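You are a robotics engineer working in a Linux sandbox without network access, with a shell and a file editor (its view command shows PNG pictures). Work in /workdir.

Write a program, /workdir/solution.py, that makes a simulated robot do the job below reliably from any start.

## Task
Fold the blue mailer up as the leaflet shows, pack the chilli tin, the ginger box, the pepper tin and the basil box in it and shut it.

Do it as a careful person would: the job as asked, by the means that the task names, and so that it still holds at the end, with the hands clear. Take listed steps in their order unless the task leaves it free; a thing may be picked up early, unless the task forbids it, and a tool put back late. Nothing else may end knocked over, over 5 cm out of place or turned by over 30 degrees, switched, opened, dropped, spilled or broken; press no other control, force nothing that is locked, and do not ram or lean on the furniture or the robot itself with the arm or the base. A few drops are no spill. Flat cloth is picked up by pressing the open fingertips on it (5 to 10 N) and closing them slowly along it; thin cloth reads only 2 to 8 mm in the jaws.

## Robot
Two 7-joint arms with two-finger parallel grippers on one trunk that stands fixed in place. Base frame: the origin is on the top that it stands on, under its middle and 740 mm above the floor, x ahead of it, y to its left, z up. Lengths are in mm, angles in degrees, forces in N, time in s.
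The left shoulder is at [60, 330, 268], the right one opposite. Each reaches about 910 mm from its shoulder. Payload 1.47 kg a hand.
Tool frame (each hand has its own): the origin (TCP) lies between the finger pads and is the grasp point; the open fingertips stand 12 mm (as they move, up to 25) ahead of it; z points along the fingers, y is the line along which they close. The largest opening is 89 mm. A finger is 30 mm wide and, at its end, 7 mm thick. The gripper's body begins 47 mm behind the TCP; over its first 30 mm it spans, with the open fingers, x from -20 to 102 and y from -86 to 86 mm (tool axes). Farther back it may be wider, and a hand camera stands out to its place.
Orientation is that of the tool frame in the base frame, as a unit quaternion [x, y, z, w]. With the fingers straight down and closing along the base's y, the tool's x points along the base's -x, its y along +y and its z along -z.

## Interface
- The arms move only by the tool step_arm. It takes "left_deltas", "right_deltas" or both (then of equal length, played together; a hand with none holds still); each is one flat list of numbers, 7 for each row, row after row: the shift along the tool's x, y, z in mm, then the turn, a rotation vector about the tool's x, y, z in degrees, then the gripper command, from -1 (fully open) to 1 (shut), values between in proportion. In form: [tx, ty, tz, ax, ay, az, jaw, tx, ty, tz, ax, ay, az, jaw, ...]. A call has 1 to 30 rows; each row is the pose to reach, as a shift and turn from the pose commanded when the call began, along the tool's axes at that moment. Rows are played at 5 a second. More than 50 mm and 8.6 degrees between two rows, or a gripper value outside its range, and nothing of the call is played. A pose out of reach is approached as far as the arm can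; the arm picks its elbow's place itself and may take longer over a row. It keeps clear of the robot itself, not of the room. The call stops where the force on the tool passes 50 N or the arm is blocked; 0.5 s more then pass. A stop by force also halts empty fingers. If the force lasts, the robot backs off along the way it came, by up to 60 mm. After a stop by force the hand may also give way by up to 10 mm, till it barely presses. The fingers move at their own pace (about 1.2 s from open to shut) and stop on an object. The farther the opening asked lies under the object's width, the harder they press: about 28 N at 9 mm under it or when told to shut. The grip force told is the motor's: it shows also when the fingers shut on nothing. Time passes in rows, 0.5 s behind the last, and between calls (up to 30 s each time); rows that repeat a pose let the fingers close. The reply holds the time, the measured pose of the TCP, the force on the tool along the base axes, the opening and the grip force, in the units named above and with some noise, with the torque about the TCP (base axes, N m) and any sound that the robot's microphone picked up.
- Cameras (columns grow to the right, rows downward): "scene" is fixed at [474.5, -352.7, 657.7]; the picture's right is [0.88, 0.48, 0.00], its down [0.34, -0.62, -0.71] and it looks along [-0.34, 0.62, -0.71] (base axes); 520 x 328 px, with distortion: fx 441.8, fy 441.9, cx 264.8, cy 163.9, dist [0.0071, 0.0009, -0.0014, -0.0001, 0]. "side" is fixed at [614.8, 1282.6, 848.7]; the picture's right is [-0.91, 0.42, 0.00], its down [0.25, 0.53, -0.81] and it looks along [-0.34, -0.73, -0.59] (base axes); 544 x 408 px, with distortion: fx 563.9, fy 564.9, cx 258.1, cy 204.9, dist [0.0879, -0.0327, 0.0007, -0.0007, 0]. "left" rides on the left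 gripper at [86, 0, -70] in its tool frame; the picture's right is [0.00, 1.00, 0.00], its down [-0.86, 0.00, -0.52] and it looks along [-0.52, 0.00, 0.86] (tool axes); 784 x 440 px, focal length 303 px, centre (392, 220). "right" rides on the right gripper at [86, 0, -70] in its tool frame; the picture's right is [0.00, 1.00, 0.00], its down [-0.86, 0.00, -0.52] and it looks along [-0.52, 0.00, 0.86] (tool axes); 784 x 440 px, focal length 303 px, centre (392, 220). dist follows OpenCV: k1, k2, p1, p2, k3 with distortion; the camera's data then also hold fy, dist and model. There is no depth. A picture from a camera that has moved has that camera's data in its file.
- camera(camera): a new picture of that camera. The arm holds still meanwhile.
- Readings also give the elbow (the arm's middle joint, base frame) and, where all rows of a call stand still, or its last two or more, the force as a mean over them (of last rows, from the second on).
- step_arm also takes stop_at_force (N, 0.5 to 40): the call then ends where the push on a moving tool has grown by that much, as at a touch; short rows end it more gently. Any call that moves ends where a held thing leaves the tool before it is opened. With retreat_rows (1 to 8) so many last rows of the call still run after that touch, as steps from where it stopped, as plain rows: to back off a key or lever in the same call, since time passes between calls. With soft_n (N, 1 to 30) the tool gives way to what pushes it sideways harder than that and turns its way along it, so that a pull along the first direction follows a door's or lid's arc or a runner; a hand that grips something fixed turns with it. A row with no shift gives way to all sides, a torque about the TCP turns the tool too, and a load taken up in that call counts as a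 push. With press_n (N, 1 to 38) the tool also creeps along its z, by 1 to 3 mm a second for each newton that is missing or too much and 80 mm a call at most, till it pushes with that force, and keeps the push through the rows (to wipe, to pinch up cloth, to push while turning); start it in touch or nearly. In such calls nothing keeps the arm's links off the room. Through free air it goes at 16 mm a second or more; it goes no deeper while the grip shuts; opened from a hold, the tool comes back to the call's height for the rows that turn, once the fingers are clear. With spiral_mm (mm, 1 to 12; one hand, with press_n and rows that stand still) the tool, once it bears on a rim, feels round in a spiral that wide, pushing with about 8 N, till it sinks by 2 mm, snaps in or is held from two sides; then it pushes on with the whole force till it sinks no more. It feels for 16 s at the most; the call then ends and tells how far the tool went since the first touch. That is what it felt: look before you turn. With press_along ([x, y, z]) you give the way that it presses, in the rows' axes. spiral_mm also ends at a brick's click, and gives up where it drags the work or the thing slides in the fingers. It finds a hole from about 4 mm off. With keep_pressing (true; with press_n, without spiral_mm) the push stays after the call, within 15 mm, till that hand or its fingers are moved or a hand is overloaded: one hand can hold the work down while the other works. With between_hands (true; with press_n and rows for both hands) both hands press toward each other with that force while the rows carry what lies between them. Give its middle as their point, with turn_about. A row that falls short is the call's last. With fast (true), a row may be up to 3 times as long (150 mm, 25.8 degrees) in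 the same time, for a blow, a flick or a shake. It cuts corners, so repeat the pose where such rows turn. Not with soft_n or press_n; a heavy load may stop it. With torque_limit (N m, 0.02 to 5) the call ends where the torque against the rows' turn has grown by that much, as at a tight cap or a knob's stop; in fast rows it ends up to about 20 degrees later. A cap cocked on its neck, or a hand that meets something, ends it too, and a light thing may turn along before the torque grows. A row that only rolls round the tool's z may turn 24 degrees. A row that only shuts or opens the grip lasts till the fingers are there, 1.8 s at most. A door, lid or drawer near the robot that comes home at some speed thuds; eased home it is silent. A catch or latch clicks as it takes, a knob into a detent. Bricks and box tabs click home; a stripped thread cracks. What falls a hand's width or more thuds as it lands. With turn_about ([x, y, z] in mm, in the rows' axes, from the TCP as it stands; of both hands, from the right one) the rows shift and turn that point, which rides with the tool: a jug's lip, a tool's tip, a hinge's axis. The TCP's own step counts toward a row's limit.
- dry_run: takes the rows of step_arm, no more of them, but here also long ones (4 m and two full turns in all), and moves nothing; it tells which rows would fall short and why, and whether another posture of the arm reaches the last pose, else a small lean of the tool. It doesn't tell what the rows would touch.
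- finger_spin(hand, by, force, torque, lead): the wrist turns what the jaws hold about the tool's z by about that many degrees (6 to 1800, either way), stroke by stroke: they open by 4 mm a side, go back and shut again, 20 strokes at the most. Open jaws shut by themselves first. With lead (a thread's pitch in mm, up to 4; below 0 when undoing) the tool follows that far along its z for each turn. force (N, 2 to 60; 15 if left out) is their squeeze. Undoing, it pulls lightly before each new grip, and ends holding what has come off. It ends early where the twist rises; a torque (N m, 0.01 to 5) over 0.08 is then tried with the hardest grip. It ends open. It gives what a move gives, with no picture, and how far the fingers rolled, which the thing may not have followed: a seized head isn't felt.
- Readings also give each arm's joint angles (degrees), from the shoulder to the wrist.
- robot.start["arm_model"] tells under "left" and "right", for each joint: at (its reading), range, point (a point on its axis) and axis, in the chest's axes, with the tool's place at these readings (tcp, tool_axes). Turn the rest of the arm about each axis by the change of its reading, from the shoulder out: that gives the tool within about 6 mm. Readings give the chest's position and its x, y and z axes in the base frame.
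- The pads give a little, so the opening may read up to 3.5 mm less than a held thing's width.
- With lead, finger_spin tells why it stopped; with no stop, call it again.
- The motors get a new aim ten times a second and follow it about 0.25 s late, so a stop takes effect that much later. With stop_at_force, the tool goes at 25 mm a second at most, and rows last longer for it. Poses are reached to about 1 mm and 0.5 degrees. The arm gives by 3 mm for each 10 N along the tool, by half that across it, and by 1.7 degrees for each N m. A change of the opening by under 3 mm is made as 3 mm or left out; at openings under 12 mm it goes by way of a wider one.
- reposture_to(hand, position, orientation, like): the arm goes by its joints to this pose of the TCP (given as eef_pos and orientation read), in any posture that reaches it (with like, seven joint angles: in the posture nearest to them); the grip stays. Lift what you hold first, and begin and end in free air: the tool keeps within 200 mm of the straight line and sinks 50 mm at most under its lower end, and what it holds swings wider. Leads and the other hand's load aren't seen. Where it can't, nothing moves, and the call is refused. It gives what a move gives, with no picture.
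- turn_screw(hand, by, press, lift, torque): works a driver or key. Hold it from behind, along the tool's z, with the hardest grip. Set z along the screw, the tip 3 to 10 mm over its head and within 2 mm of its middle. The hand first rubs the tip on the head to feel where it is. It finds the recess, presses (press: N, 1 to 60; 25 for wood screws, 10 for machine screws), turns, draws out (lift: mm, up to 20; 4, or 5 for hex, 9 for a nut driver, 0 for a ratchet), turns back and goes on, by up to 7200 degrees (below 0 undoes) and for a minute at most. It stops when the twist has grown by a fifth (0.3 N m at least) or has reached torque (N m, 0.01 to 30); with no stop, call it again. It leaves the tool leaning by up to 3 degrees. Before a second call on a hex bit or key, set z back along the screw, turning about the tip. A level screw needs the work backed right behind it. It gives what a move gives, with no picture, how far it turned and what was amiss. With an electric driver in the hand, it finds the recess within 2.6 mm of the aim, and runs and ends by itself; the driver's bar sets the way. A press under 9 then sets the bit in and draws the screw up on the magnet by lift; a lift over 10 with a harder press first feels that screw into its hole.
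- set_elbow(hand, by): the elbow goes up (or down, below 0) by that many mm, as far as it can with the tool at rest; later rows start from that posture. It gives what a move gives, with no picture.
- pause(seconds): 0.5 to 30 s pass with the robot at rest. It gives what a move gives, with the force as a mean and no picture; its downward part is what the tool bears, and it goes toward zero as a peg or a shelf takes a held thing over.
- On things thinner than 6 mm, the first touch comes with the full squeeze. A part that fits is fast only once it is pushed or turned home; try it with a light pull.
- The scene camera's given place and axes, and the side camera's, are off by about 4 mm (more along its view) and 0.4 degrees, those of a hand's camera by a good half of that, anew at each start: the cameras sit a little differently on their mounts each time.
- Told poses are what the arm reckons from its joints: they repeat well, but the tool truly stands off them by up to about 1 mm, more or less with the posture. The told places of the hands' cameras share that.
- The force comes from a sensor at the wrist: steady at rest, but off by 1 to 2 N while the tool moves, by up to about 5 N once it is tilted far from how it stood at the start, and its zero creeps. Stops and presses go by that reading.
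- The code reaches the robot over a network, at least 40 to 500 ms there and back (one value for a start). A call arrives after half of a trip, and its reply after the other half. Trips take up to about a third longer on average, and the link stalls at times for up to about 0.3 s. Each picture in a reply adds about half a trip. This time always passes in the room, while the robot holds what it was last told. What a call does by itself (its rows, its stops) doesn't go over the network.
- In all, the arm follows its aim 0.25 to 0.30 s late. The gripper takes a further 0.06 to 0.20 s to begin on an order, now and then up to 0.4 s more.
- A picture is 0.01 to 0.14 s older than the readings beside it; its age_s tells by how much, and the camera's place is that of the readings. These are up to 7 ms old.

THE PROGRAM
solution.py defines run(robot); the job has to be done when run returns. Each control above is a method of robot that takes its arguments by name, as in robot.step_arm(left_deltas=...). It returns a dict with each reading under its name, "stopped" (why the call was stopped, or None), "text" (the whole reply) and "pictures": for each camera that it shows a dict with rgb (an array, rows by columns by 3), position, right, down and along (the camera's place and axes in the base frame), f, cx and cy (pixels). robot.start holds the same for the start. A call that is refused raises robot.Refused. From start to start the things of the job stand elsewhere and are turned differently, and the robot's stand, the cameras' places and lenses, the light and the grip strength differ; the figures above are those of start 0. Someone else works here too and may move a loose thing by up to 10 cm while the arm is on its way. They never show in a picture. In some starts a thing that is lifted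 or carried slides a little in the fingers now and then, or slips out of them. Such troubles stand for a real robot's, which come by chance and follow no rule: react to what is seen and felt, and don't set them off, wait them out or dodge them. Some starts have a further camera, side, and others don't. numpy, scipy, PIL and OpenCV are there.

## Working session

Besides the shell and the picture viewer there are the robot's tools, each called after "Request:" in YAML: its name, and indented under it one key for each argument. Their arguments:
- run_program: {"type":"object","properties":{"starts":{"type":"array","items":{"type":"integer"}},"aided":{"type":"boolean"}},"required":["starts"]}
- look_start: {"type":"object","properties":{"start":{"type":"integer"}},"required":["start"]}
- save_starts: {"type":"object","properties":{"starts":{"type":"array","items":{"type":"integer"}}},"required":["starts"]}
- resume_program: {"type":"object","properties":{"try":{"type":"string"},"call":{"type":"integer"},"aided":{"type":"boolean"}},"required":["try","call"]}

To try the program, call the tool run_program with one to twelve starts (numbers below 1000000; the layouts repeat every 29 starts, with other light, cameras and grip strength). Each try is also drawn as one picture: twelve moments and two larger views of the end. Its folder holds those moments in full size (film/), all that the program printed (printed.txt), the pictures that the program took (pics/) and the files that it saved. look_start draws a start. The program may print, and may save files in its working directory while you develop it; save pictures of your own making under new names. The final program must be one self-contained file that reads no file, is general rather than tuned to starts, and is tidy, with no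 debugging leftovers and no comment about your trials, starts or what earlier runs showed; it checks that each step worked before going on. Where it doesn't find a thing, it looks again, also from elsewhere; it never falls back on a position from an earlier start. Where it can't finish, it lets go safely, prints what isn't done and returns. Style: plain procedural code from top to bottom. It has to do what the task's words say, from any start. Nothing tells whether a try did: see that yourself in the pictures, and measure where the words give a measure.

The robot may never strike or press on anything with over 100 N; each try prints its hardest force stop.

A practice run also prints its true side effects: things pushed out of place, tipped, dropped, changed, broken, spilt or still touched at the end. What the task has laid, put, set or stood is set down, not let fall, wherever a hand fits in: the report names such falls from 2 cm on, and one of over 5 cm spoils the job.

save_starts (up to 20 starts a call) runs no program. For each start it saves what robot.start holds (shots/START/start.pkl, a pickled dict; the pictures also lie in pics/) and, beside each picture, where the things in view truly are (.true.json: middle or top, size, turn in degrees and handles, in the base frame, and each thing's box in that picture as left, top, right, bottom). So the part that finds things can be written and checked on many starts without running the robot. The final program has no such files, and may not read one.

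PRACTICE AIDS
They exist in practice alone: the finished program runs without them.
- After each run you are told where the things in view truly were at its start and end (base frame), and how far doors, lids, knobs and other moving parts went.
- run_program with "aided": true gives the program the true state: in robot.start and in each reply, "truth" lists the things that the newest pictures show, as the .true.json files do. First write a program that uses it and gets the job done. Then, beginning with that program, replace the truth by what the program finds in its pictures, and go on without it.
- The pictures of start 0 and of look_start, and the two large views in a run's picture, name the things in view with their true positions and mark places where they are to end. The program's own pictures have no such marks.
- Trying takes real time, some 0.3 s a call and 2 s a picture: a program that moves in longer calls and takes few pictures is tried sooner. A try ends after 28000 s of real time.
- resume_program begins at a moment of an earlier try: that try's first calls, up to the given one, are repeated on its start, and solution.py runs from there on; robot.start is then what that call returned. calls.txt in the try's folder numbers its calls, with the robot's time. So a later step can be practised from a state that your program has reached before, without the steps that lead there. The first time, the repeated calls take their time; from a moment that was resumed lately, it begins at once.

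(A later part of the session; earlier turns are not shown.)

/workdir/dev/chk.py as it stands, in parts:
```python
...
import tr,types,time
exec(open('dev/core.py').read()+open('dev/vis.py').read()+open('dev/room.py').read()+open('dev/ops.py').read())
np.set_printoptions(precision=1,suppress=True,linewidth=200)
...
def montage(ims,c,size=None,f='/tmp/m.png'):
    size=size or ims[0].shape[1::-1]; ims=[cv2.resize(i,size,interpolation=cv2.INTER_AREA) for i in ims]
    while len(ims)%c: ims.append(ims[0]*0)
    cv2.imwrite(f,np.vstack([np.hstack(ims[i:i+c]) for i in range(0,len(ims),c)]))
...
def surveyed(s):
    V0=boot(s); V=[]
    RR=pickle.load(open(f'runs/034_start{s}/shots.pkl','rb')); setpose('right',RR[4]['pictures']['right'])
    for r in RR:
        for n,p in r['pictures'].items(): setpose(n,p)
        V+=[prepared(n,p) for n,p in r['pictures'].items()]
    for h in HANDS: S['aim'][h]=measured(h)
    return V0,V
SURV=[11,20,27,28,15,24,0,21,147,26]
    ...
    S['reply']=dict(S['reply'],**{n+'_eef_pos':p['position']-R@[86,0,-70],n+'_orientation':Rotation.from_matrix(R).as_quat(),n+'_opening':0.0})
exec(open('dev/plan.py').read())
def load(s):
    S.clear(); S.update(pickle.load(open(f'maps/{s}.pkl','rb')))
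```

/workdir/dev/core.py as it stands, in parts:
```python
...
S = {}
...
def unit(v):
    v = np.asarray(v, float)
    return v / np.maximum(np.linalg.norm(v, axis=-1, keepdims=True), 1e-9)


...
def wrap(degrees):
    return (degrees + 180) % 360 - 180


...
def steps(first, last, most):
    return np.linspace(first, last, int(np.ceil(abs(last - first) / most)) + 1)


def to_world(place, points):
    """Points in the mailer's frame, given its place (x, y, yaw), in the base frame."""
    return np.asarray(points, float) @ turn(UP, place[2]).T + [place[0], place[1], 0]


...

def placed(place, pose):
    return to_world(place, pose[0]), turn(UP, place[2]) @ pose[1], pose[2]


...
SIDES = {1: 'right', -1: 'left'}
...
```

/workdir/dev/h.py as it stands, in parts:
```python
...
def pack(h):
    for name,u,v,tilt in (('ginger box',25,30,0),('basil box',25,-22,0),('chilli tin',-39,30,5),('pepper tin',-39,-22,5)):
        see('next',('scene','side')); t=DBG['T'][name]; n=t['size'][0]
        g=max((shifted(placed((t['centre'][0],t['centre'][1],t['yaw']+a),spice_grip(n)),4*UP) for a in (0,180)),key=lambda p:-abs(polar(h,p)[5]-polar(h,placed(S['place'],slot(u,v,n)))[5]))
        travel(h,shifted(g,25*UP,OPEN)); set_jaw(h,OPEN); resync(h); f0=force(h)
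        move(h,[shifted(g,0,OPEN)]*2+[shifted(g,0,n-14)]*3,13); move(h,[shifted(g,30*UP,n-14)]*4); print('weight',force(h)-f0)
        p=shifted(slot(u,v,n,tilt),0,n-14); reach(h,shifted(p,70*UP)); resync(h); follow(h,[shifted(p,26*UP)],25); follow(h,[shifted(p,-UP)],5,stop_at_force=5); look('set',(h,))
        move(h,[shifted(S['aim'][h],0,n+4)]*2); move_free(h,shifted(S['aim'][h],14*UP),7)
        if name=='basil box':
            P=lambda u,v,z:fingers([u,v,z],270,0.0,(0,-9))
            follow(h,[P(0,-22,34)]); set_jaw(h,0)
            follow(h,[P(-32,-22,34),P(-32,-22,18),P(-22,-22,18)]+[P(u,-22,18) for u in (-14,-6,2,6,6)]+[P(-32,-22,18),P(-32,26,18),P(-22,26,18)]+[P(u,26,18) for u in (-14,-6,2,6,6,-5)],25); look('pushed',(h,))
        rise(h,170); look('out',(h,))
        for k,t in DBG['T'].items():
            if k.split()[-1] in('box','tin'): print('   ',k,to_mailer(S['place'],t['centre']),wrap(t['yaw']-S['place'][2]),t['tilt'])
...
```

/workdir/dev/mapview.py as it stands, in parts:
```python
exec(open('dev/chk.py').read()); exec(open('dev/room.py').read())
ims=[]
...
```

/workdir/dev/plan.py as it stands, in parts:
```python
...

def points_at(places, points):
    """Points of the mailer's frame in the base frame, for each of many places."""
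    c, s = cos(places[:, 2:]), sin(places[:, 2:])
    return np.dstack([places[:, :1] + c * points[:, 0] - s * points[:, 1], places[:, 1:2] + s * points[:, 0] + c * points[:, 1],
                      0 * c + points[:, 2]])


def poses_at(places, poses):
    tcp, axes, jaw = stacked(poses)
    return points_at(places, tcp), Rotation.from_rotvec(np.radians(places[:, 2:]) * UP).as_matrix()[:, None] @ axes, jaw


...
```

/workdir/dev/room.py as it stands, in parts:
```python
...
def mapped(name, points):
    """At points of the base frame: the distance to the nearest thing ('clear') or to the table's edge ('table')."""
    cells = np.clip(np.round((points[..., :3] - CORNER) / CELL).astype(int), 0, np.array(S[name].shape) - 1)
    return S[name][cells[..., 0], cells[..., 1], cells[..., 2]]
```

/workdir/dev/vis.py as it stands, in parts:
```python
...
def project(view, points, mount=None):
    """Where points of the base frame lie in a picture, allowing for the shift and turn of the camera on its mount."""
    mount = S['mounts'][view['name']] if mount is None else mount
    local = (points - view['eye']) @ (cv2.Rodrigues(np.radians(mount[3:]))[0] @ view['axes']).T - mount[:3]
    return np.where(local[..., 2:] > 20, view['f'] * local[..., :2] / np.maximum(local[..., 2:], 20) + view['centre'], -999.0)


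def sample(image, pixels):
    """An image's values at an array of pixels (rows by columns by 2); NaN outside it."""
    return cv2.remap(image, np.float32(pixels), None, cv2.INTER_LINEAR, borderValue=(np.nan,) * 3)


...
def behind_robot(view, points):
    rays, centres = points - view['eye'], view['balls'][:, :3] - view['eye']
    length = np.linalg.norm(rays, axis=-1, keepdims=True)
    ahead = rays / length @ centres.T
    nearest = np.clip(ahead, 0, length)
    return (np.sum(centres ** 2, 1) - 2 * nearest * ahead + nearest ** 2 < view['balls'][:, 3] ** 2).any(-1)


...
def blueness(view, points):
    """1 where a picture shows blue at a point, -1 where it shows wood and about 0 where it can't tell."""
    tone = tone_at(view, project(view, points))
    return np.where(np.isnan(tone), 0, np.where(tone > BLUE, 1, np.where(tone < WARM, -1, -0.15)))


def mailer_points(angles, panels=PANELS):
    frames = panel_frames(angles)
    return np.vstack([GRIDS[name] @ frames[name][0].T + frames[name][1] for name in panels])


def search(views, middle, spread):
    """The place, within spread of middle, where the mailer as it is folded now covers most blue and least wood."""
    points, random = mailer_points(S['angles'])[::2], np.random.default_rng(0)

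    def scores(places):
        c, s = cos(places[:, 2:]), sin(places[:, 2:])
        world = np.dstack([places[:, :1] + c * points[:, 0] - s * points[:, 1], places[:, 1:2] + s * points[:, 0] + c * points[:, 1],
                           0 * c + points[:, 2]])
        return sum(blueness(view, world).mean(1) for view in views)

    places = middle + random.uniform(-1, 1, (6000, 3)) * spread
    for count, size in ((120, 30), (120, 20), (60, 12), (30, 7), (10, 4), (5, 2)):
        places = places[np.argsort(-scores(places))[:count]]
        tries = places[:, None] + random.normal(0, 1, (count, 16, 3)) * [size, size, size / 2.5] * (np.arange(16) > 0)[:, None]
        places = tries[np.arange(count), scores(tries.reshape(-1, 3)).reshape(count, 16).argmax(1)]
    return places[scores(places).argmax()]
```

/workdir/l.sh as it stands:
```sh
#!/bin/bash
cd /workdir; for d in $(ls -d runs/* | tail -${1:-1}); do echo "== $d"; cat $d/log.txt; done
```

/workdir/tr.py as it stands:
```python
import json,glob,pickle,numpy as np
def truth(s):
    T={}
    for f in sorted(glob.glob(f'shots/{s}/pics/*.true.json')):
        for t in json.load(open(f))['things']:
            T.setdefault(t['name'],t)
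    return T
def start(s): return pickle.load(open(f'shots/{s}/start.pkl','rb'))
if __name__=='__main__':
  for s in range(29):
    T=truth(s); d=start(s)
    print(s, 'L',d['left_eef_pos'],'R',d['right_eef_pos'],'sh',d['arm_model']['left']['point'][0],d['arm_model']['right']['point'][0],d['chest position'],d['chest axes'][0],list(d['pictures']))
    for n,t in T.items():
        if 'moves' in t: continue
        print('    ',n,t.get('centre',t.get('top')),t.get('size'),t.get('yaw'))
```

```bash
cd /workdir && ./l.sh 3 | grep -v '^##' | cut -c1-170
```

```text
== runs/035_start0
   refused it found no way there; nothing moved
DRAG 25 80 8 [ 40.1 -57.4   0. ] 0 -> [0. 0. 0.] 0.0 [-0.2  0.   0.4] [ 0.  -0.3  0.5] None
   refused it found no way there; nothing moved
DRAG 25 80 8 [ 40.1 -57.4   0. ] 0 -> [ 40.9 -12.3   0. ] 3.0 [ 0.1 -0.6  0.1] [-4.7  4.6 19.8] None
DRAG 25 80 8 [ 40.1 -57.4   0. ] 0 -> [ 32.3 -36.1   0. ] 1.0 [-1.8 -9.4 24. ] [-0.8  3.1  8.3] None
  #30 t=39 r tip [ 2.1 75.4  2.5] F [-0.2 -0.4  3.1] oF [-0.1  0.1 -0.1] op 80.8 1.2 stopped in row 5 (right hand): the force on the tool passed its limit at 50 N (the re
   !! step_arm stopped in row 5 (right hand): the force on the tool passed its limit at 50 N (the readings are from after the stop); the commanded pose is now the measure
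DRAG 25 80 8 [0. 0. 0.] 24 -> [1. 2. 0.] 0.0 [ 0.2 -0.4  3.1] [ 0.2  2.5 16.4] None
end 33 42.2 [-86.1, -15.3, -2.4, 115.2, -0.6, 80.2, 91.7] [54.2, 31.4, 17.6, 115.8, -16.6, 33.7, -12.5]
== runs/035_start11
   refused it found no way there; nothing moved
DRAG 25 80 8 [45.7 53.1  0. ] 0 -> [25.8 25.1  0. ] -2.0 [-1.6 11.  26.2] [-2.5 -3.1  8. ] None
DRAG 25 80 8 [45.7 53.1  0. ] 0 -> [20.7 23.   0. ] -2.0 [-2.9  9.7 25.6] [-6.3 -5.6 21.7] None
  #23 t=36 l tip [  0.8 105.4   2.2] F [-0.3 -1.1  1.9] oF [-0.3 -0.  -0.2] op 79.6 0.1 stopped in row 9 (left hand): the force on the tool passed its limit at 50 N (the 
   !! step_arm stopped in row 9 (left hand): the force on the tool passed its limit at 50 N (the readings are from after the stop); the commanded pose is now the measured
DRAG 25 80 8 [45.7 53.1  0. ] 0 -> [12.8 11.   0. ] -1.0 [-2.7  9.1 24.9] [-1.  -0.5  1.9] stopped in row 9 (left hand): the force on the tool passed its limit at 50 N (t
DRAG 25 80 8 [0. 0. 0.] 24 -> [ 1. -4.  0.] 0.0 [-4.7 11.1 27.4] [ 1.8 -2.6 16.7] None
end 31 46.3 [66.3, 22.6, 2.4, 130.3, -1.4, 25.7, 24.7] [-57.7, -40.5, 22.3, 131.0, 14.4, 87.4, 139.0]
== runs/035_start2
DRAG 3 80 8 [60.  0.  0.] 0 -> [15.  4.  0.] 0.0 [-0.9 -2.   5.4] [-1.1 -0.8  3. ] None
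DRAG 3 80 8 [-60.   0.   0.] 0 -> [-18.  -1.   0.] 0.0 [-0.6 -1.4  4.2] [1.6 0.4 3.4] None
DRAG 3 80 8 [0. 0. 0.] -24 -> [0. 0. 0.] 0.0 [-0.9 -2.2  5.4] [0.1 0.2 3. ] None
DRAG 8 80 8 [60.  0.  0.] 0 -> [31.  6.  0.] 0.0 [-1.  -2.7  6.7] [-3.8 -1.7  8.5] None
DRAG 8 80 8 [-60.   0.   0.] 0 -> [-8.6  1.2  0. ] -1.0 [-2.1 -3.6  9.2] [ 0.3 -0.8  1.8] stopped in row 4 (right hand): the held thing left the tool; the commanded pose 
DRAG 8 80 8 [0. 0. 0.] -24 -> [-1. -1.  0.] 0.0 [-1.6 -3.2  9.2] [ 0.9 -0.1  9.7] None
  #47 t=63 r tip [ 7.  83.6  2. ] F [-0.1 -0.2  3.1] oF [-0.  -0.1  0.1] op 80.3 0.3 stopped in row 3 (right hand): the force on the tool passed its limit at 50 N (the re
   !! step_arm stopped in row 3 (right hand): the force on the tool passed its limit at 50 N (the readings are from after the stop); the commanded pose is now the measure
DRAG 25 80 8 [60.  0.  0.] 0 -> [3. 4. 0.] 0.0 [-4.  -9.4 25.9] [0.2 0.  3.1] stopped in row 3 (right hand): the force on the tool passed its limit at 50 N (the readings 
  #53 t=72 r tip [16.3 91.   0.8] F [-0.2  2.5  6.1] oF [ 0.2 -0.2  0.3] op 80.3 2.1 stopped in row 8 (right hand): the force on the tool passed its limit at 50 N (the re
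   !! step_arm stopped in row 8 (right hand): the force on the tool passed its limit at 50 N (the readings are from after the stop); the commanded pose is now the measure
DRAG 25 80 8 [-60.   0.   0.] 0 -> [-22.   2.   0.] 0.0 [-5.2 -9.7 26. ] [-2.1 -1.3  6.1] stopped in row 8 (right hand): the force on the tool passed its limit at 50 N (t
DRAG 25 80 8 [0. 0. 0.] -24 -> [-0.6  1.2  0. ] -1.0 [-4.  -9.3 25.7] [ 1.   3.1 15.6] None
DRAG 25 80 25 [60.  0.  0.] 0 -> [45.5  6.2  0. ] -1.0 [-4.  -7.9 24.6] [-3.5 -0.3 11.5] None
DRAG 25 80 25 [-60.   0.   0.] 0 -> [-30.    2.4   0. ] -2.0 [-5.5 -8.9 25.5] [ 7.7  1.4 21.7] None
DRAG 25 80 25 [0. 0. 0.] -24 -> [0. 1. 0.] 0.0 [-4.5 -7.7 25.1] [ 4.2 -0.4 16.6] None
  #87 t=116 r tip [-0.7 56.4  2. ] F [-1.1  0.9  4.4] oF [-0.1 -0.4  0.2] op 80.3 2.0 stopped in row 14 (right hand): the force on the tool passed its limit at 50 N (the 
   !! step_arm stopped in row 14 (right hand): the force on the tool passed its limit at 50 N (the readings are from after the stop); the commanded pose is now the measur
DRAG 25 80 3 [60.  0.  0.] 0 -> [28.5  6.8  0. ] 1.0 [-3.8 -9.1 25. ] [-0.4 -1.4  4.4] stopped in row 14 (right hand): the force on the tool passed its limit at 50 N (the
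  #93 t=125 r tip [ 0.7 64.6  2. ] F [-0.5  2.3  4.8] oF [-0.1 -0.6  0.2] op 79.9 1.9 stopped in row 7 (right hand): the force on the tool passed its limit at 50 N (the r
   !! step_arm stopped in row 7 (right hand): the force on the tool passed its limit at 50 N (the readings are from after the stop); the commanded pose is now the measure
DRAG 25 80 3 [-60.   0.   0.] 0 -> [-2.  2.  0.] 0.0 [-6.3 -8.9 25.5] [-1.9 -1.3  4.8] stopped in row 7 (right hand): the force on the tool passed its limit at 50 N (the 
  #100 t=138 r tip [  4.7  69.3 -26.7] F [-2.2  2.3  8.2] oF [ 0.1 -0.6  0.1] op 87.0 3.2 stopped in row 2 (right hand): the force on the tool passed its limit at 57 N (t
   !! step_arm stopped in row 2 (right hand): the force on the tool passed its limit at 57 N (the readings are from after the stop); the commanded pose is now the measure
DRAG 25 80 3 [0. 0. 0.] -24 -> [0.5 3.2 0. ] -1.0 [-5.9 -8.2 25.5] [1.6 0.6 9.2] None
  #106 t=147 r tip [-8.7 38.7  2.4] F [-0.2  0.3  0.4] oF [ 0.3 -0.6 -0.1] op 0.0 22.6 stopped in row 8 (right hand): the force on the tool passed its limit at 50 N (the 
   !! step_arm stopped in row 8 (right hand): the force on the tool passed its limit at 50 N (the readings are from after the stop); the commanded pose is now the measure
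DRAG 25 0 8 [60.  0.  0.] 0 -> [43.5  5.8  0. ] 1.0 [-4.6 -9.7 25.8] [-0.2 -0.3  0.4] stopped in row 8 (right hand): the force on the tool passed its limit at 50 N (the r
  #112 t=154 r tip [ 0.8 67.   2.4] F [-0.1  0.6  1. ] oF [ 0.2 -0.6 -0.1] op 0.0 22.0 stopped in row 5 (right hand): the force on the tool passed its limit at 50 N (the 
   !! step_arm stopped in row 5 (right hand): the force on the tool passed its limit at 50 N (the readings are from after the stop); the commanded pose is now the measure
DRAG 25 0 8 [-60.   0.   0.] 0 -> [-8.  3.  0.] 0.0 [-5.2 -8.1 24.7] [-0.5 -0.3  1. ] stopped in row 5 (right hand): the force on the tool passed its limit at 50 N (the r
DRAG 25 0 8 [0. 0. 0.] -24 -> [1. 2. 0.] 0.0 [-5.8 -9.3 24.8] [-1.4 -4.3 23.9] None
end 120 163.6 [-86.3, -15.4, -2.2, 115.3, -0.6, 80.1, 91.7] [57.8, 17.9, -0.7, 132.0, 0.0, 29.5, 24.1]
```

```bash
cd /workdir && grep '^##' runs/024_start89/log.txt | cut -c1-150 | head -34; grep '^##' runs/030_start89/log.txt | sed -E 's/ (rfe|rbe|lfe|lbe)=[0-9]+//g' | cut -c1-150 | sed -n '6,40p'
```

```text
## 1 t=0 start ([296.0, 37.0, 2.0], 117.0, 0) 
## 11 t=22 bite ([296.0, 38.0, 2.0], 117.0, 0) front=38
## 14 t=26 rel ([296.0, 38.0, 2.0], 117.0, 0) front=16
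## 17 t=34 pushed ([296.0, 38.0, 2.0], 117.0, 0) front=110
## 20 t=37 front ([296.0, 38.0, 2.0], 117.0, 0) front=61
## 32 t=62 gripped ([292.0, 35.0, 2.0], 117.0, 0) front=82
## 34 t=69 carried ([319.0, 0.0, 2.0], -90.0, 0) front=89
## 41 t=82 lifted ([363.0, 1.0, 61.0], -91.0, 71) front=20 back=70
## 45 t=91 down ([319.0, 0.0, 2.0], -90.0, 0) front=89 back=31
## 52 t=101 let go ([324.0, 0.0, 2.0], -91.0, 0) front=50
## 58 t=118 back pushed ([324.0, 0.0, 2.0], -91.0, 0) front=50 lid=13 flap=2 rbe=-4
## 60 t=121 back ([324.0, 0.0, 2.0], -91.0, 0) back=76
## 69 t=142 pinched ([326.0, 0.0, 2.0], -91.0, 0) front=89 back=73
## 71 t=144 carried ([330.0, 48.0, 2.0], -90.0, 0) front=90 back=73
## 78 t=163 ear ([331.0, 49.0, 2.0], -90.0, 0) front=90 back=72 rbe=82
## 86 t=184 ear ([331.0, 49.0, 2.0], -90.0, 0) front=90 back=72 rfe=88
## 91 t=200 bite ([330.0, 52.0, 2.0], -90.0, 0) front=90 rfe=88 rbe=82 rt=24 ri=20
## 94 t=204 rel ([332.0, 49.0, 2.0], -90.0, 0) front=89 back=72 rt=8 ri=6
## 97 t=213 laid ([332.0, 50.0, 2.0], -90.0, 0) front=89 rfe=89 rbe=93 ro=88 rt=55 ri=30
## 100 t=216 strip ([331.0, 50.0, 2.0], -90.0, 0) front=89 rfe=88 rbe=82 rt=28 ri=14
## 105 t=225 handed ([332.0, 50.0, 3.0], -89.0, 1) front=87 back=72 rfe=88 rbe=82 ro=42 rt=29 ri=14
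## 107 t=228 carried ([328.0, -47.0, 3.0], -89.0, 1) front=88 rfe=87 rbe=82 ro=42 rt=29 ri=14
## 113 t=246 ear ([329.0, -48.0, 3.0], -90.0, 1) front=88 back=72 rfe=87 rbe=82 ro=42 rt=29 ri=14 lbe=80
## 121 t=267 ear ([329.0, -49.0, 3.0], -90.0, 1) front=88 back=72 rfe=87 rbe=82 ro=42 rt=29 ri=14 lfe=87
## 124 t=272 carried ([332.0, 47.0, 3.0], -91.0, 1) front=87 back=72 rfe=87 rbe=82 ro=42 rt=29 ri=14 lfe=87
## 129 t=281 brace ([332.0, 47.0, 3.0], -91.0, 1) front=87 rfe=87 rbe=82 ro=42 rt=29 ri=14 lfe=87 lbe=80
## 131 t=284 brace ([332.0, 47.0, 3.0], -91.0, 1) front=87 rfe=87 rbe=82 ro=42 rt=29 ri=14 lfe=87 lbe=80
## 133 t=287 brace ([332.0, 47.0, 3.0], -91.0, 1) front=87 rfe=87 rbe=82 ro=42 rt=29 lfe=87 lbe=80
## 135 t=289 brace ([332.0, 47.0, 3.0], -91.0, 1) front=87 rfe=87 rbe=84 ro=42 rt=29 ri=14 lfe=87 lbe=80
## 137 t=291 brace ([332.0, 47.0, 3.0], -91.0, 1) front=87 rfe=87 rbe=88 ro=42 rt=29 lfe=87 lbe=80
## 141 t=294 braced ([332.0, 47.0, 2.0], -91.0, 1) front=88 rfe=87 rbe=88 ro=42 rt=29 lfe=87 lbe=80
## 145 t=294 recheck ([332.0, 47.0, 2.0], -91.0, 1) front=88 rfe=87 rbe=88 ro=42 rt=29 lfe=87 lbe=80
## 14 t=293 braced ([332.0, 47.0, 3.0], -91.0, 1) front=87 back=90 ro=42 rt=29
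## 16 t=296 braced ([332.0, 47.0, 2.0], -91.0, 1) front=88 back=91 ro=42 rt=29
## 20 t=299 free ([333.0, 47.0, 2.0], -90.0, 0) front=88 back=92 lid=-8
## 25 t=315 roll ([333.0, 47.0, 2.0], -90.0, 0) back=91 ro=90 rt=100 ri=46
## 27 t=317 roll ([333.0, 47.0, 2.0], -90.0, 0) back=91 ro=90 rt=99 ri=60
## 29 t=320 squeeze ([333.0, 47.0, 2.0], -90.0, 0) back=90 ro=89 rt=86 ri=80
## 31 t=322 squeeze ([333.0, 47.0, 2.0], -90.0, 0) back=90 ro=90 rt=70 ri=108
## 33 t=324 squeeze ([333.0, 47.0, 2.0], -90.0, 0) back=90 ro=90 rt=70 ri=110
## 35 t=327 eased ([333.0, 47.0, 2.0], -90.0, 0) back=90 ro=90 rt=76 ri=104
## 37 t=329 open ([333.0, 47.0, 2.0], -90.0, 0) back=90 ro=90 rt=76 ri=103
## 38 t=329 end ([333.0, 47.0, 2.0], -90.0, 0) front=89 back=89 ro=90 rt=76 ri=103
## 44 t=336 clamped ([333.0, 47.0, 2.0], -90.0, 0) front=84 back=90 ro=90 rt=77 ri=103
## 46 t=339 carried ([330.0, -49.0, 2.0], -90.0, 0) front=84 back=90 ro=90 rt=77 ri=103
## 50 t=350 bite ([330.0, -52.0, 2.0], -90.0, 0) front=84 back=89 ro=90 rt=77 ri=103 lt=27 li=17
## 53 t=354 rel ([330.0, -49.0, 2.0], -90.0, 0) front=84 back=89 ro=90 rt=77 ri=103 lt=10 li=4
## 56 t=363 laid ([330.0, -49.0, 2.0], -90.0, 0) back=86 ro=90 rt=78 ri=103 lo=90 lt=65 li=16
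## 59 t=366 strip ([330.0, -49.0, 2.0], -90.0, 0) front=84 back=87 ro=90 rt=78 ri=103 lt=34 li=6
## 65 t=382 roll ([330.0, -49.0, 2.0], -90.0, 0) back=85 ro=90 rt=78 ri=103 lo=89 lt=90 li=57
## 67 t=384 roll ([330.0, -49.0, 2.0], -90.0, 0) back=85 ro=90 rt=78 ri=103 lo=89 lt=90 li=70
## 69 t=386 squeeze ([330.0, -50.0, 2.0], -90.0, 0) back=85 ro=90 rt=78 ri=103 lo=89 lt=79 li=90
## 71 t=389 squeeze ([330.0, -50.0, 2.0], -90.0, 0) back=85 ro=90 rt=78 ri=103 lo=90 lt=70 li=108
## 73 t=391 squeeze ([330.0, -49.0, 2.0], -90.0, 0) back=85 ro=90 rt=78 ri=103 lo=90 lt=70 li=110
## 75 t=393 eased ([330.0, -49.0, 2.0], -90.0, 0) back=85 ro=90 rt=78 ri=103 lo=90 lt=73 li=106
## 77 t=395 open ([330.0, -49.0, 2.0], -90.0, 0) back=85 ro=90 rt=78 ri=103 lo=90 lt=73 li=106
## 82 t=399 top ([330.0, -50.0, 2.0], -90.0, 0) ro=90 rt=78 ri=101 lo=90 lt=74 li=106
## 88 t=407 done ([330.0, -50.0, 2.0], -90.0, 0) back=85 ro=90 rt=78 ri=101
```

```bash
cd /workdir && cat > /tmp/e.py <<'EOF'
exec(open('dev/chk.py').read())
ims=[]
G=np.dstack([*np.mgrid[-40:40:.5,-55:55:.5][::-1],np.full((160,220),26.)])
for s in (11,27,24,0,26):
    V0,V=surveyed(s); load(s); T=tr.truth(s)
    for far in (0,1):
      for n in ('chilli tin','ginger box','pepper tin','basil box'):
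        t=T[n]; P=to_world((*t['centre'][:2],t['yaw']),G)
        ok=[v for v in V if not np.isnan(sample(v['tone'],project(v,P))).any() and not behind_robot(v,P[::20,::20]).any()]
        ok.sort(key=lambda v:np.linalg.norm(v['eye']-t['centre'])/v['f'])
        if not ok: ims.append(np.zeros((160,220,3),'uint8')); continue
        v=ok[-far]; im=sample(v['rgb'],project(v,P)); im=np.uint8(np.clip(im[...,::-1],0,255)).copy(); cv2.putText(im,f"{s} {v['name']} {len(ok)}",(2,12),0,.4,(255,0,0),1); ims.append(im)
montage(ims,8,(176,128))
EOF
python /tmp/e.py
```

```text
(no output)
```

View /tmp/m.png

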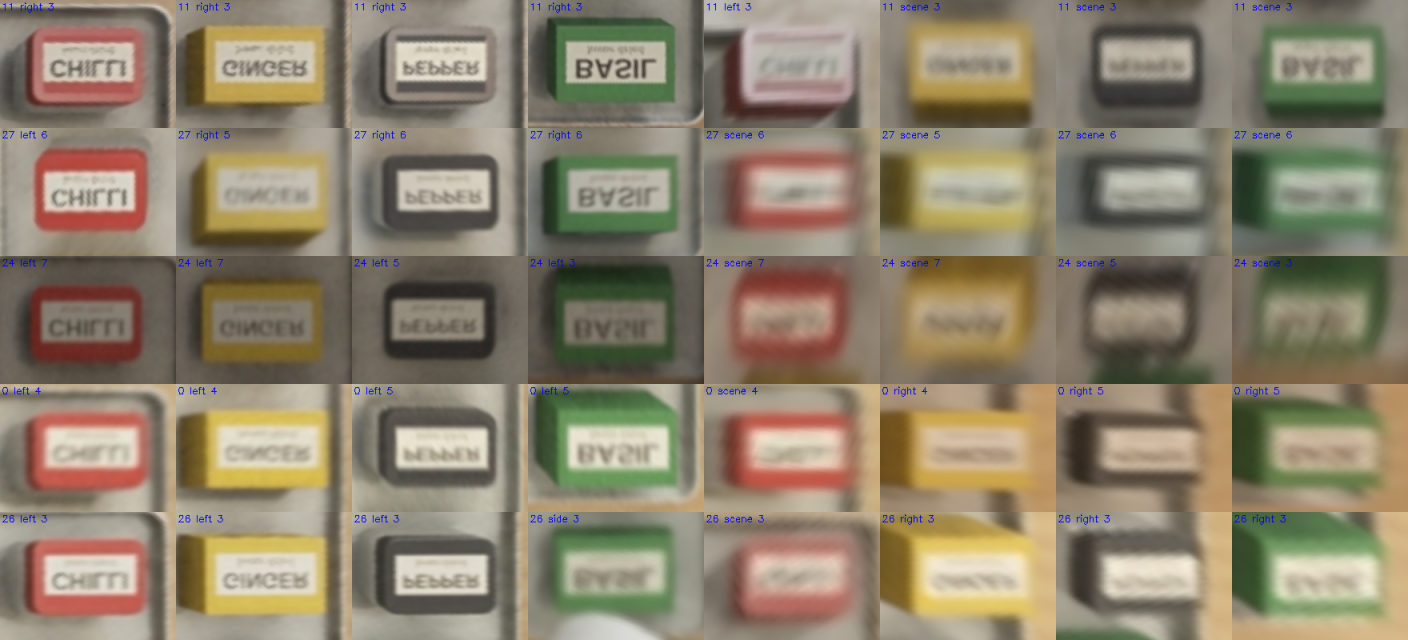

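```bash
cd /workdir && python - <<'EOF'
s=open('dev/vis.py').read()
a=s.index('def search')
s=s[:a]+'''def climb(scores, places, sizes):
    """Of some places the best, after the better ones have been improved by ever smaller random steps."""
    random = np.random.default_rng(0)
    for count, size in zip((120, 120, 60, 30, 10, 5, 3), sizes):
        places = places[np.argsort(-np.hstack([scores(places[k:k + 4000]) for k in range(0, len(places), 4000)]))[:count]]
        tries = places[:, None] + random.normal(0, 1, (len(places), 16, len(size))) * size * (np.arange(16) > 0)[:, None]
        places = tries[np.arange(len(places)), scores(tries.reshape(-1, len(size))).reshape(-1, 16).argmax(1)]
    return places[scores(places).argmax()]


def search(views, middle, spread):
    """The place, within spread of middle, where the mailer as it is folded now covers most blue and least wood."""
    points = mailer_points(S['angles'])[::2]
    return climb(lambda places: sum(blueness(view, points_at(places, points)).mean(1) for view in views),
                 middle + np.random.default_rng(0).uniform(-1, 1, (6000, 3)) * spread, np.outer((30, 20, 12, 7, 4, 2), (1, 1, 0.4)))


# ---------------------------------------------------------------- finding the spices
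# Each spice: its length, and how much darker its top is than the label on it, in the logarithms of red, green and blue.

SPICES = {'chilli tin': (70, (0.1, 0.95, 0.95)), 'ginger box': (75, (0.03, 0.18, 0.9)),
          'pepper tin': (70, (1.1, 1.1, 1.0)), 'basil box': (75, (1.0, 0.45, 0.85))}


def label_scores(views, name, places):
    """For each picture, how well a spice's label and the colour round it fit at some places (x, y, yaw, height of the top)."""
    length, colour = SPICES[name][0], unit(SPICES[name][1])
    edges = [((u * length, s * 12.7, 0), (0, s, 0)) for s in SIDES for u in (-0.3, 0, 0.3)]
    edges += [((s * 0.41 * length, v, 0), (s * 0.6, 0, 0)) for s in SIDES for v in (-7, 7)]
    points = points_at(places, np.array([np.add(point, np.multiply(out, by)) for point, out in edges for by in (-5, -3, -1.3, 1.5, 4, 7)]))
    points[..., 2], scores = places[:, 3:], []
    for view in views:
        label, border = np.log(sample(view['rgb'], project(view, points))).reshape(-1, len(edges), 2, 3, 3).mean(3).transpose(2, 0, 1, 3)
        along = (label - border) @ colour
        match = np.tanh(1.5 * (along - 1.5 * np.linalg.norm(label - border - along[..., None] * colour, axis=-1)))
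        tint = np.ptp(label.mean(1) - np.multiply([0, 0.4, 1], S['casts'][view['name']] - 0.2), axis=-1)
        scores.append(np.nan_to_num((match.mean(1) + match.min(1)) / 2 - np.maximum(tint - 0.2, 0)).clip(-0.05))
    return np.array(scores)


def find_spice(views, name, spots, top):
    """The place of a spice that lies near one of some spots, and how clearly the best picture shows it there."""
    places = np.array([[x, y, yaw, top] for x, y in spots for yaw in range(0, 180, 20)])
    place = climb(lambda places: label_scores(views, name, places).sum(0) - ((places[:, 3] - top) / 25) ** 2, places,
                  np.outer((4, 3, 2, 1.3, 0.8, 0.5, 0.3), (1, 1, 2, 0.4)))
    return place, label_scores(views, name, place[None]).max()
'''
open('dev/vis.py','w').write(s)
p=open('dev/plan.py').read(); a=p.index('def points_at'); b=p.index('def poses_at'); f=p[a:b]; open('dev/plan.py','w').write(p[:a]+p[b:])
s=open('dev/core.py').read().replace('def placed(',f+'def placed('); open('dev/core.py','w').write(s)
EOF
cat > /tmp/f.py <<'EOF'
exec(open('dev/chk.py').read())
for s in SURV[int(sys.argv[1])::2]:
    V0,V=surveyed(s); load(s); T=tr.truth(s); V=[v for v in V if v['name']!='side']; t0=time.time(); o=''
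    P=np.stack(np.mgrid[-100:900:7,-1000:1000:7,0:1],-1).reshape(-1,3).astype(float)
    P=P[(mapped('table',P)>0)&(mapped('clear',P)<5)]
    for n in SPICES:
        p,q=find_spice(V,n,P[:,:2],26); t=T[n]; sc=label_scores(V,n,p[None])
        p2,q2=find_spice(V,n,P[np.linalg.norm(P[:,:2]-t['centre'][:2],axis=1)>45][:,:2],26)
        o+=f" | {np.hypot(*(p[:2]-t['centre'][:2])):.1f} {wrap(2*(p[2]-t['yaw']))/2:.0f} z{p[3]:.0f} {q:.2f}/{sc.sum():.2f} ({q2:.2f}/{label_scores(V,n,p2[None]).sum():.2f})"
    print(s,len(P),o,round(time.time()-t0))
EOF
export OMP_NUM_THREADS=1 OPENBLAS_NUM_THREADS=1; (python /tmp/f.py 0 > /tmp/o1 &  python /tmp/f.py 1 > /tmp/o2; wait); cat /tmp/o1 /tmp/o2
```

```text
Traceback (most recent call last):
  File "/tmp/f.py", line 7, in <module>
    p,q=find_spice(V,n,P[:,:2],26); t=T[n]; sc=label_scores(V,n,p[None])
        ~~~~~~~~~~^^^^^^^^^^^^^^^^
  File "<string>", line 532, in find_spice
  File "<string>", line 493, in climb
  File "<string>", line 532, in <lambda>
  File "<string>", line 518, in label_scores
  File "<string>", line 63, in points_at
ValueError: operands could not be broadcast together with shapes (4000,2) (60,) 
Traceback (most recent call last):
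  File "/tmp/f.py", line 7, in <module>
    p,q=find_spice(V,n,P[:,:2],26); t=T[n]; sc=label_scores(V,n,p[None])
        ~~~~~~~~~~^^^^^^^^^^^^^^^^
  File "<string>", line 532, in find_spice
  File "<string>", line 493, in climb
  File "<string>", line 532, in <lambda>
  File "<string>", line 518, in label_scores
  File "<string>", line 63, in points_at
ValueError: operands could not be broadcast together with shapes (4000,2) (60,) 
```

```bash
cd /workdir && sed -i 's/c, s = cos(places\[:, 2:\]), sin(places\[:, 2:\])/c, s = cos(places[:, 2:3]), sin(places[:, 2:3])/' dev/core.py; export OMP_NUM_THREADS=1 OPENBLAS_NUM_THREADS=1; (python /tmp/f.py 0 > /tmp/o1 &  python /tmp/f.py 1 > /tmp/o2; wait); cat /tmp/o1 /tmp/o2
```

```text
11 4337  | 0.7 1 z27 0.78/2.80 (0.21/0.57) | 0.6 -0 z27 0.51/1.63 (0.00/-0.03) | 1.1 1 z26 0.95/3.10 (0.58/1.92) | 1.0 -0 z25 0.84/3.08 (0.62/1.76) 22
27 4744  | 1.8 -0 z27 0.90/3.32 (0.06/0.10) | 1.7 0 z26 0.65/2.29 (0.04/-0.01) | 2.0 -1 z27 0.97/5.01 (0.47/2.05) | 1.4 -2 z27 0.82/3.48 (0.64/3.03) 22
15 1990  | 1.5 -0 z26 0.91/3.70 (0.21/1.09) | 56.7 -89 z26 0.14/0.15 (0.14/0.15) | 1.9 -1 z27 0.99/5.54 (0.39/1.35) | 1.2 -2 z27 0.79/4.29 (0.57/2.70) 12
0 1872  | 2.1 1 z26 0.69/2.57 (0.21/0.90) | 1.6 0 z27 0.52/1.68 (0.00/0.00) | 1.1 0 z27 0.94/3.41 (0.42/1.53) | 0.6 -1 z27 0.77/2.45 (0.60/2.27) 11
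147 2559  | 1.5 -0 z26 0.90/2.45 (0.19/0.71) | 0.9 0 z27 0.75/1.76 (0.00/-0.05) | 2.8 2 z26 0.89/2.76 (0.36/0.93) | 80.8 -2 z25 0.66/2.00 (0.67/2.00) 13
20 2803  | 1.9 0 z27 0.92/4.38 (0.02/0.05) | 655.0 -76 z26 0.04/0.08 (0.04/0.08) | 1.0 0 z26 0.97/6.31 (0.47/2.90) | 0.8 -1 z27 0.83/5.18 (0.63/3.35) 15
28 4663  | 2.9 1 z28 0.74/2.43 (0.17/0.65) | 1.5 2 z28 0.61/1.64 (0.02/-0.02) | 2.6 -1 z27 0.89/3.75 (0.45/1.78) | 2.6 -1 z28 0.67/2.56 (0.53/2.31) 20
24 2093  | 0.8 0 z27 0.90/4.97 (0.21/1.03) | 1.5 0 z26 0.69/2.72 (0.09/0.06) | 1.8 -0 z28 0.96/5.21 (0.46/2.28) | 0.7 -1 z28 0.84/3.74 (0.68/3.09) 12
21 1867  | 0.2 -1 z27 0.90/1.80 (0.25/0.74) | 1.8 -1 z26 0.69/1.83 (0.00/-0.05) | 0.3 -3 z27 0.96/3.12 (0.47/1.82) | 0.4 -4 z28 0.78/2.87 (0.57/1.77) 11
26 2392  | 0.6 -0 z28 0.76/2.61 (0.25/0.71) | 1.3 -1 z27 0.53/1.38 (0.09/0.07) | 1.4 -1 z28 0.96/2.96 (0.31/1.16) | 1.2 -3 z28 0.79/2.23 (0.63/1.83) 13
```

```bash
cd /workdir && python - <<'EOF'
s=open('dev/vis.py').read()
s=s.replace("length, colour = SPICES[name][0], unit(SPICES[name][1])","length, hue = SPICES[name][0], np.eye(3, dtype=np.float32) - 0.22\n    colour = np.float32(SPICES[name][1]) @ hue")
a=s.index("        along = (label - border) @ colour"); b=s.index("        tint = ")
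s=s[:a]+'''        step = (label - border) @ hue / (colour @ colour)
        match = np.tanh(2 * (step @ colour - 1.2 * np.linalg.norm(np.cross(step, colour), axis=-1))).clip(-0.15)
'''+s[b:]
open('dev/vis.py','w').write(s)
EOF
export OMP_NUM_THREADS=1 OPENBLAS_NUM_THREADS=1; (python /tmp/f.py 0 > /tmp/o1 &  python /tmp/f.py 1 > /tmp/o2; wait); cat /tmp/o1 /tmp/o2
```

```text
11 4337  | 1.3 -0 z25 0.76/2.32 (0.00/-0.01) | 0.5 0 z27 0.68/2.20 (0.02/0.03) | 1.3 1 z26 0.81/2.48 (0.12/0.29) | 0.7 -1 z26 0.80/2.60 (0.01/0.01) 24
27 4744  | 1.4 0 z27 0.87/2.95 (0.10/0.10) | 1.8 1 z26 0.82/2.97 (0.14/0.20) | 1.8 -2 z27 0.89/4.08 (0.11/0.49) | 1.1 -1 z27 0.71/2.83 (0.00/-0.00) 24
15 1990  | 1.0 -1 z27 0.87/3.24 (0.13/0.08) | 1.3 1 z27 0.91/3.51 (0.18/0.41) | 1.4 -1 z27 0.94/4.93 (0.15/0.24) | 1.3 -2 z27 0.73/3.59 (0.00/-0.03) 12
0 1872  | 1.8 3 z26 0.61/2.07 (0.03/0.06) | 0.9 0 z27 0.68/2.25 (0.07/0.21) | 2.9 1 z25 0.77/2.37 (0.24/0.33) | 4.3 -0 z24 0.57/1.63 (0.00/0.00) 12
147 2559  | 1.3 0 z26 0.87/2.22 (0.00/-0.05) | 1.0 0 z27 0.87/2.28 (0.00/-0.04) | 4.4 -1 z24 0.70/1.90 (0.20/0.34) | 0.6 0 z28 0.46/0.96 (0.00/-0.03) 14
20 2803  | 2.2 0 z27 0.91/4.15 (0.05/0.08) | 2.0 0 z27 0.88/3.93 (0.07/0.11) | 0.9 1 z26 0.88/5.12 (0.19/0.33) | 2.0 -1 z27 0.69/3.95 (0.00/-0.03) 16
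28 4663  | 3.1 1 z27 0.68/2.05 (0.00/-0.05) | 2.6 1 z29 0.79/2.22 (0.02/0.01) | 3.0 1 z28 0.73/2.88 (0.17/0.43) | 2.6 1 z26 0.47/1.62 (0.01/-0.04) 23
24 2093  | 0.8 -0 z27 0.86/4.40 (0.10/0.20) | 2.2 1 z27 0.78/3.98 (0.16/0.49) | 2.1 -1 z28 0.85/4.24 (0.16/0.14) | 0.8 -0 z28 0.73/2.75 (0.00/-0.07) 12
21 1867  | 0.4 -0 z27 0.86/1.57 (0.00/-0.05) | 0.8 -0 z27 0.89/2.67 (0.04/0.05) | 0.8 -0 z26 0.89/2.51 (0.13/0.11) | 0.4 -1 z26 0.73/2.03 (0.05/0.01) 11
26 2392  | 0.8 -1 z26 0.66/1.98 (0.04/0.03) | 2.3 -1 z27 0.69/2.11 (0.14/0.54) | 0.3 -1 z27 0.86/2.17 (0.22/0.31) | 2.6 -2 z25 0.70/1.63 (0.00/-0.05) 14
```

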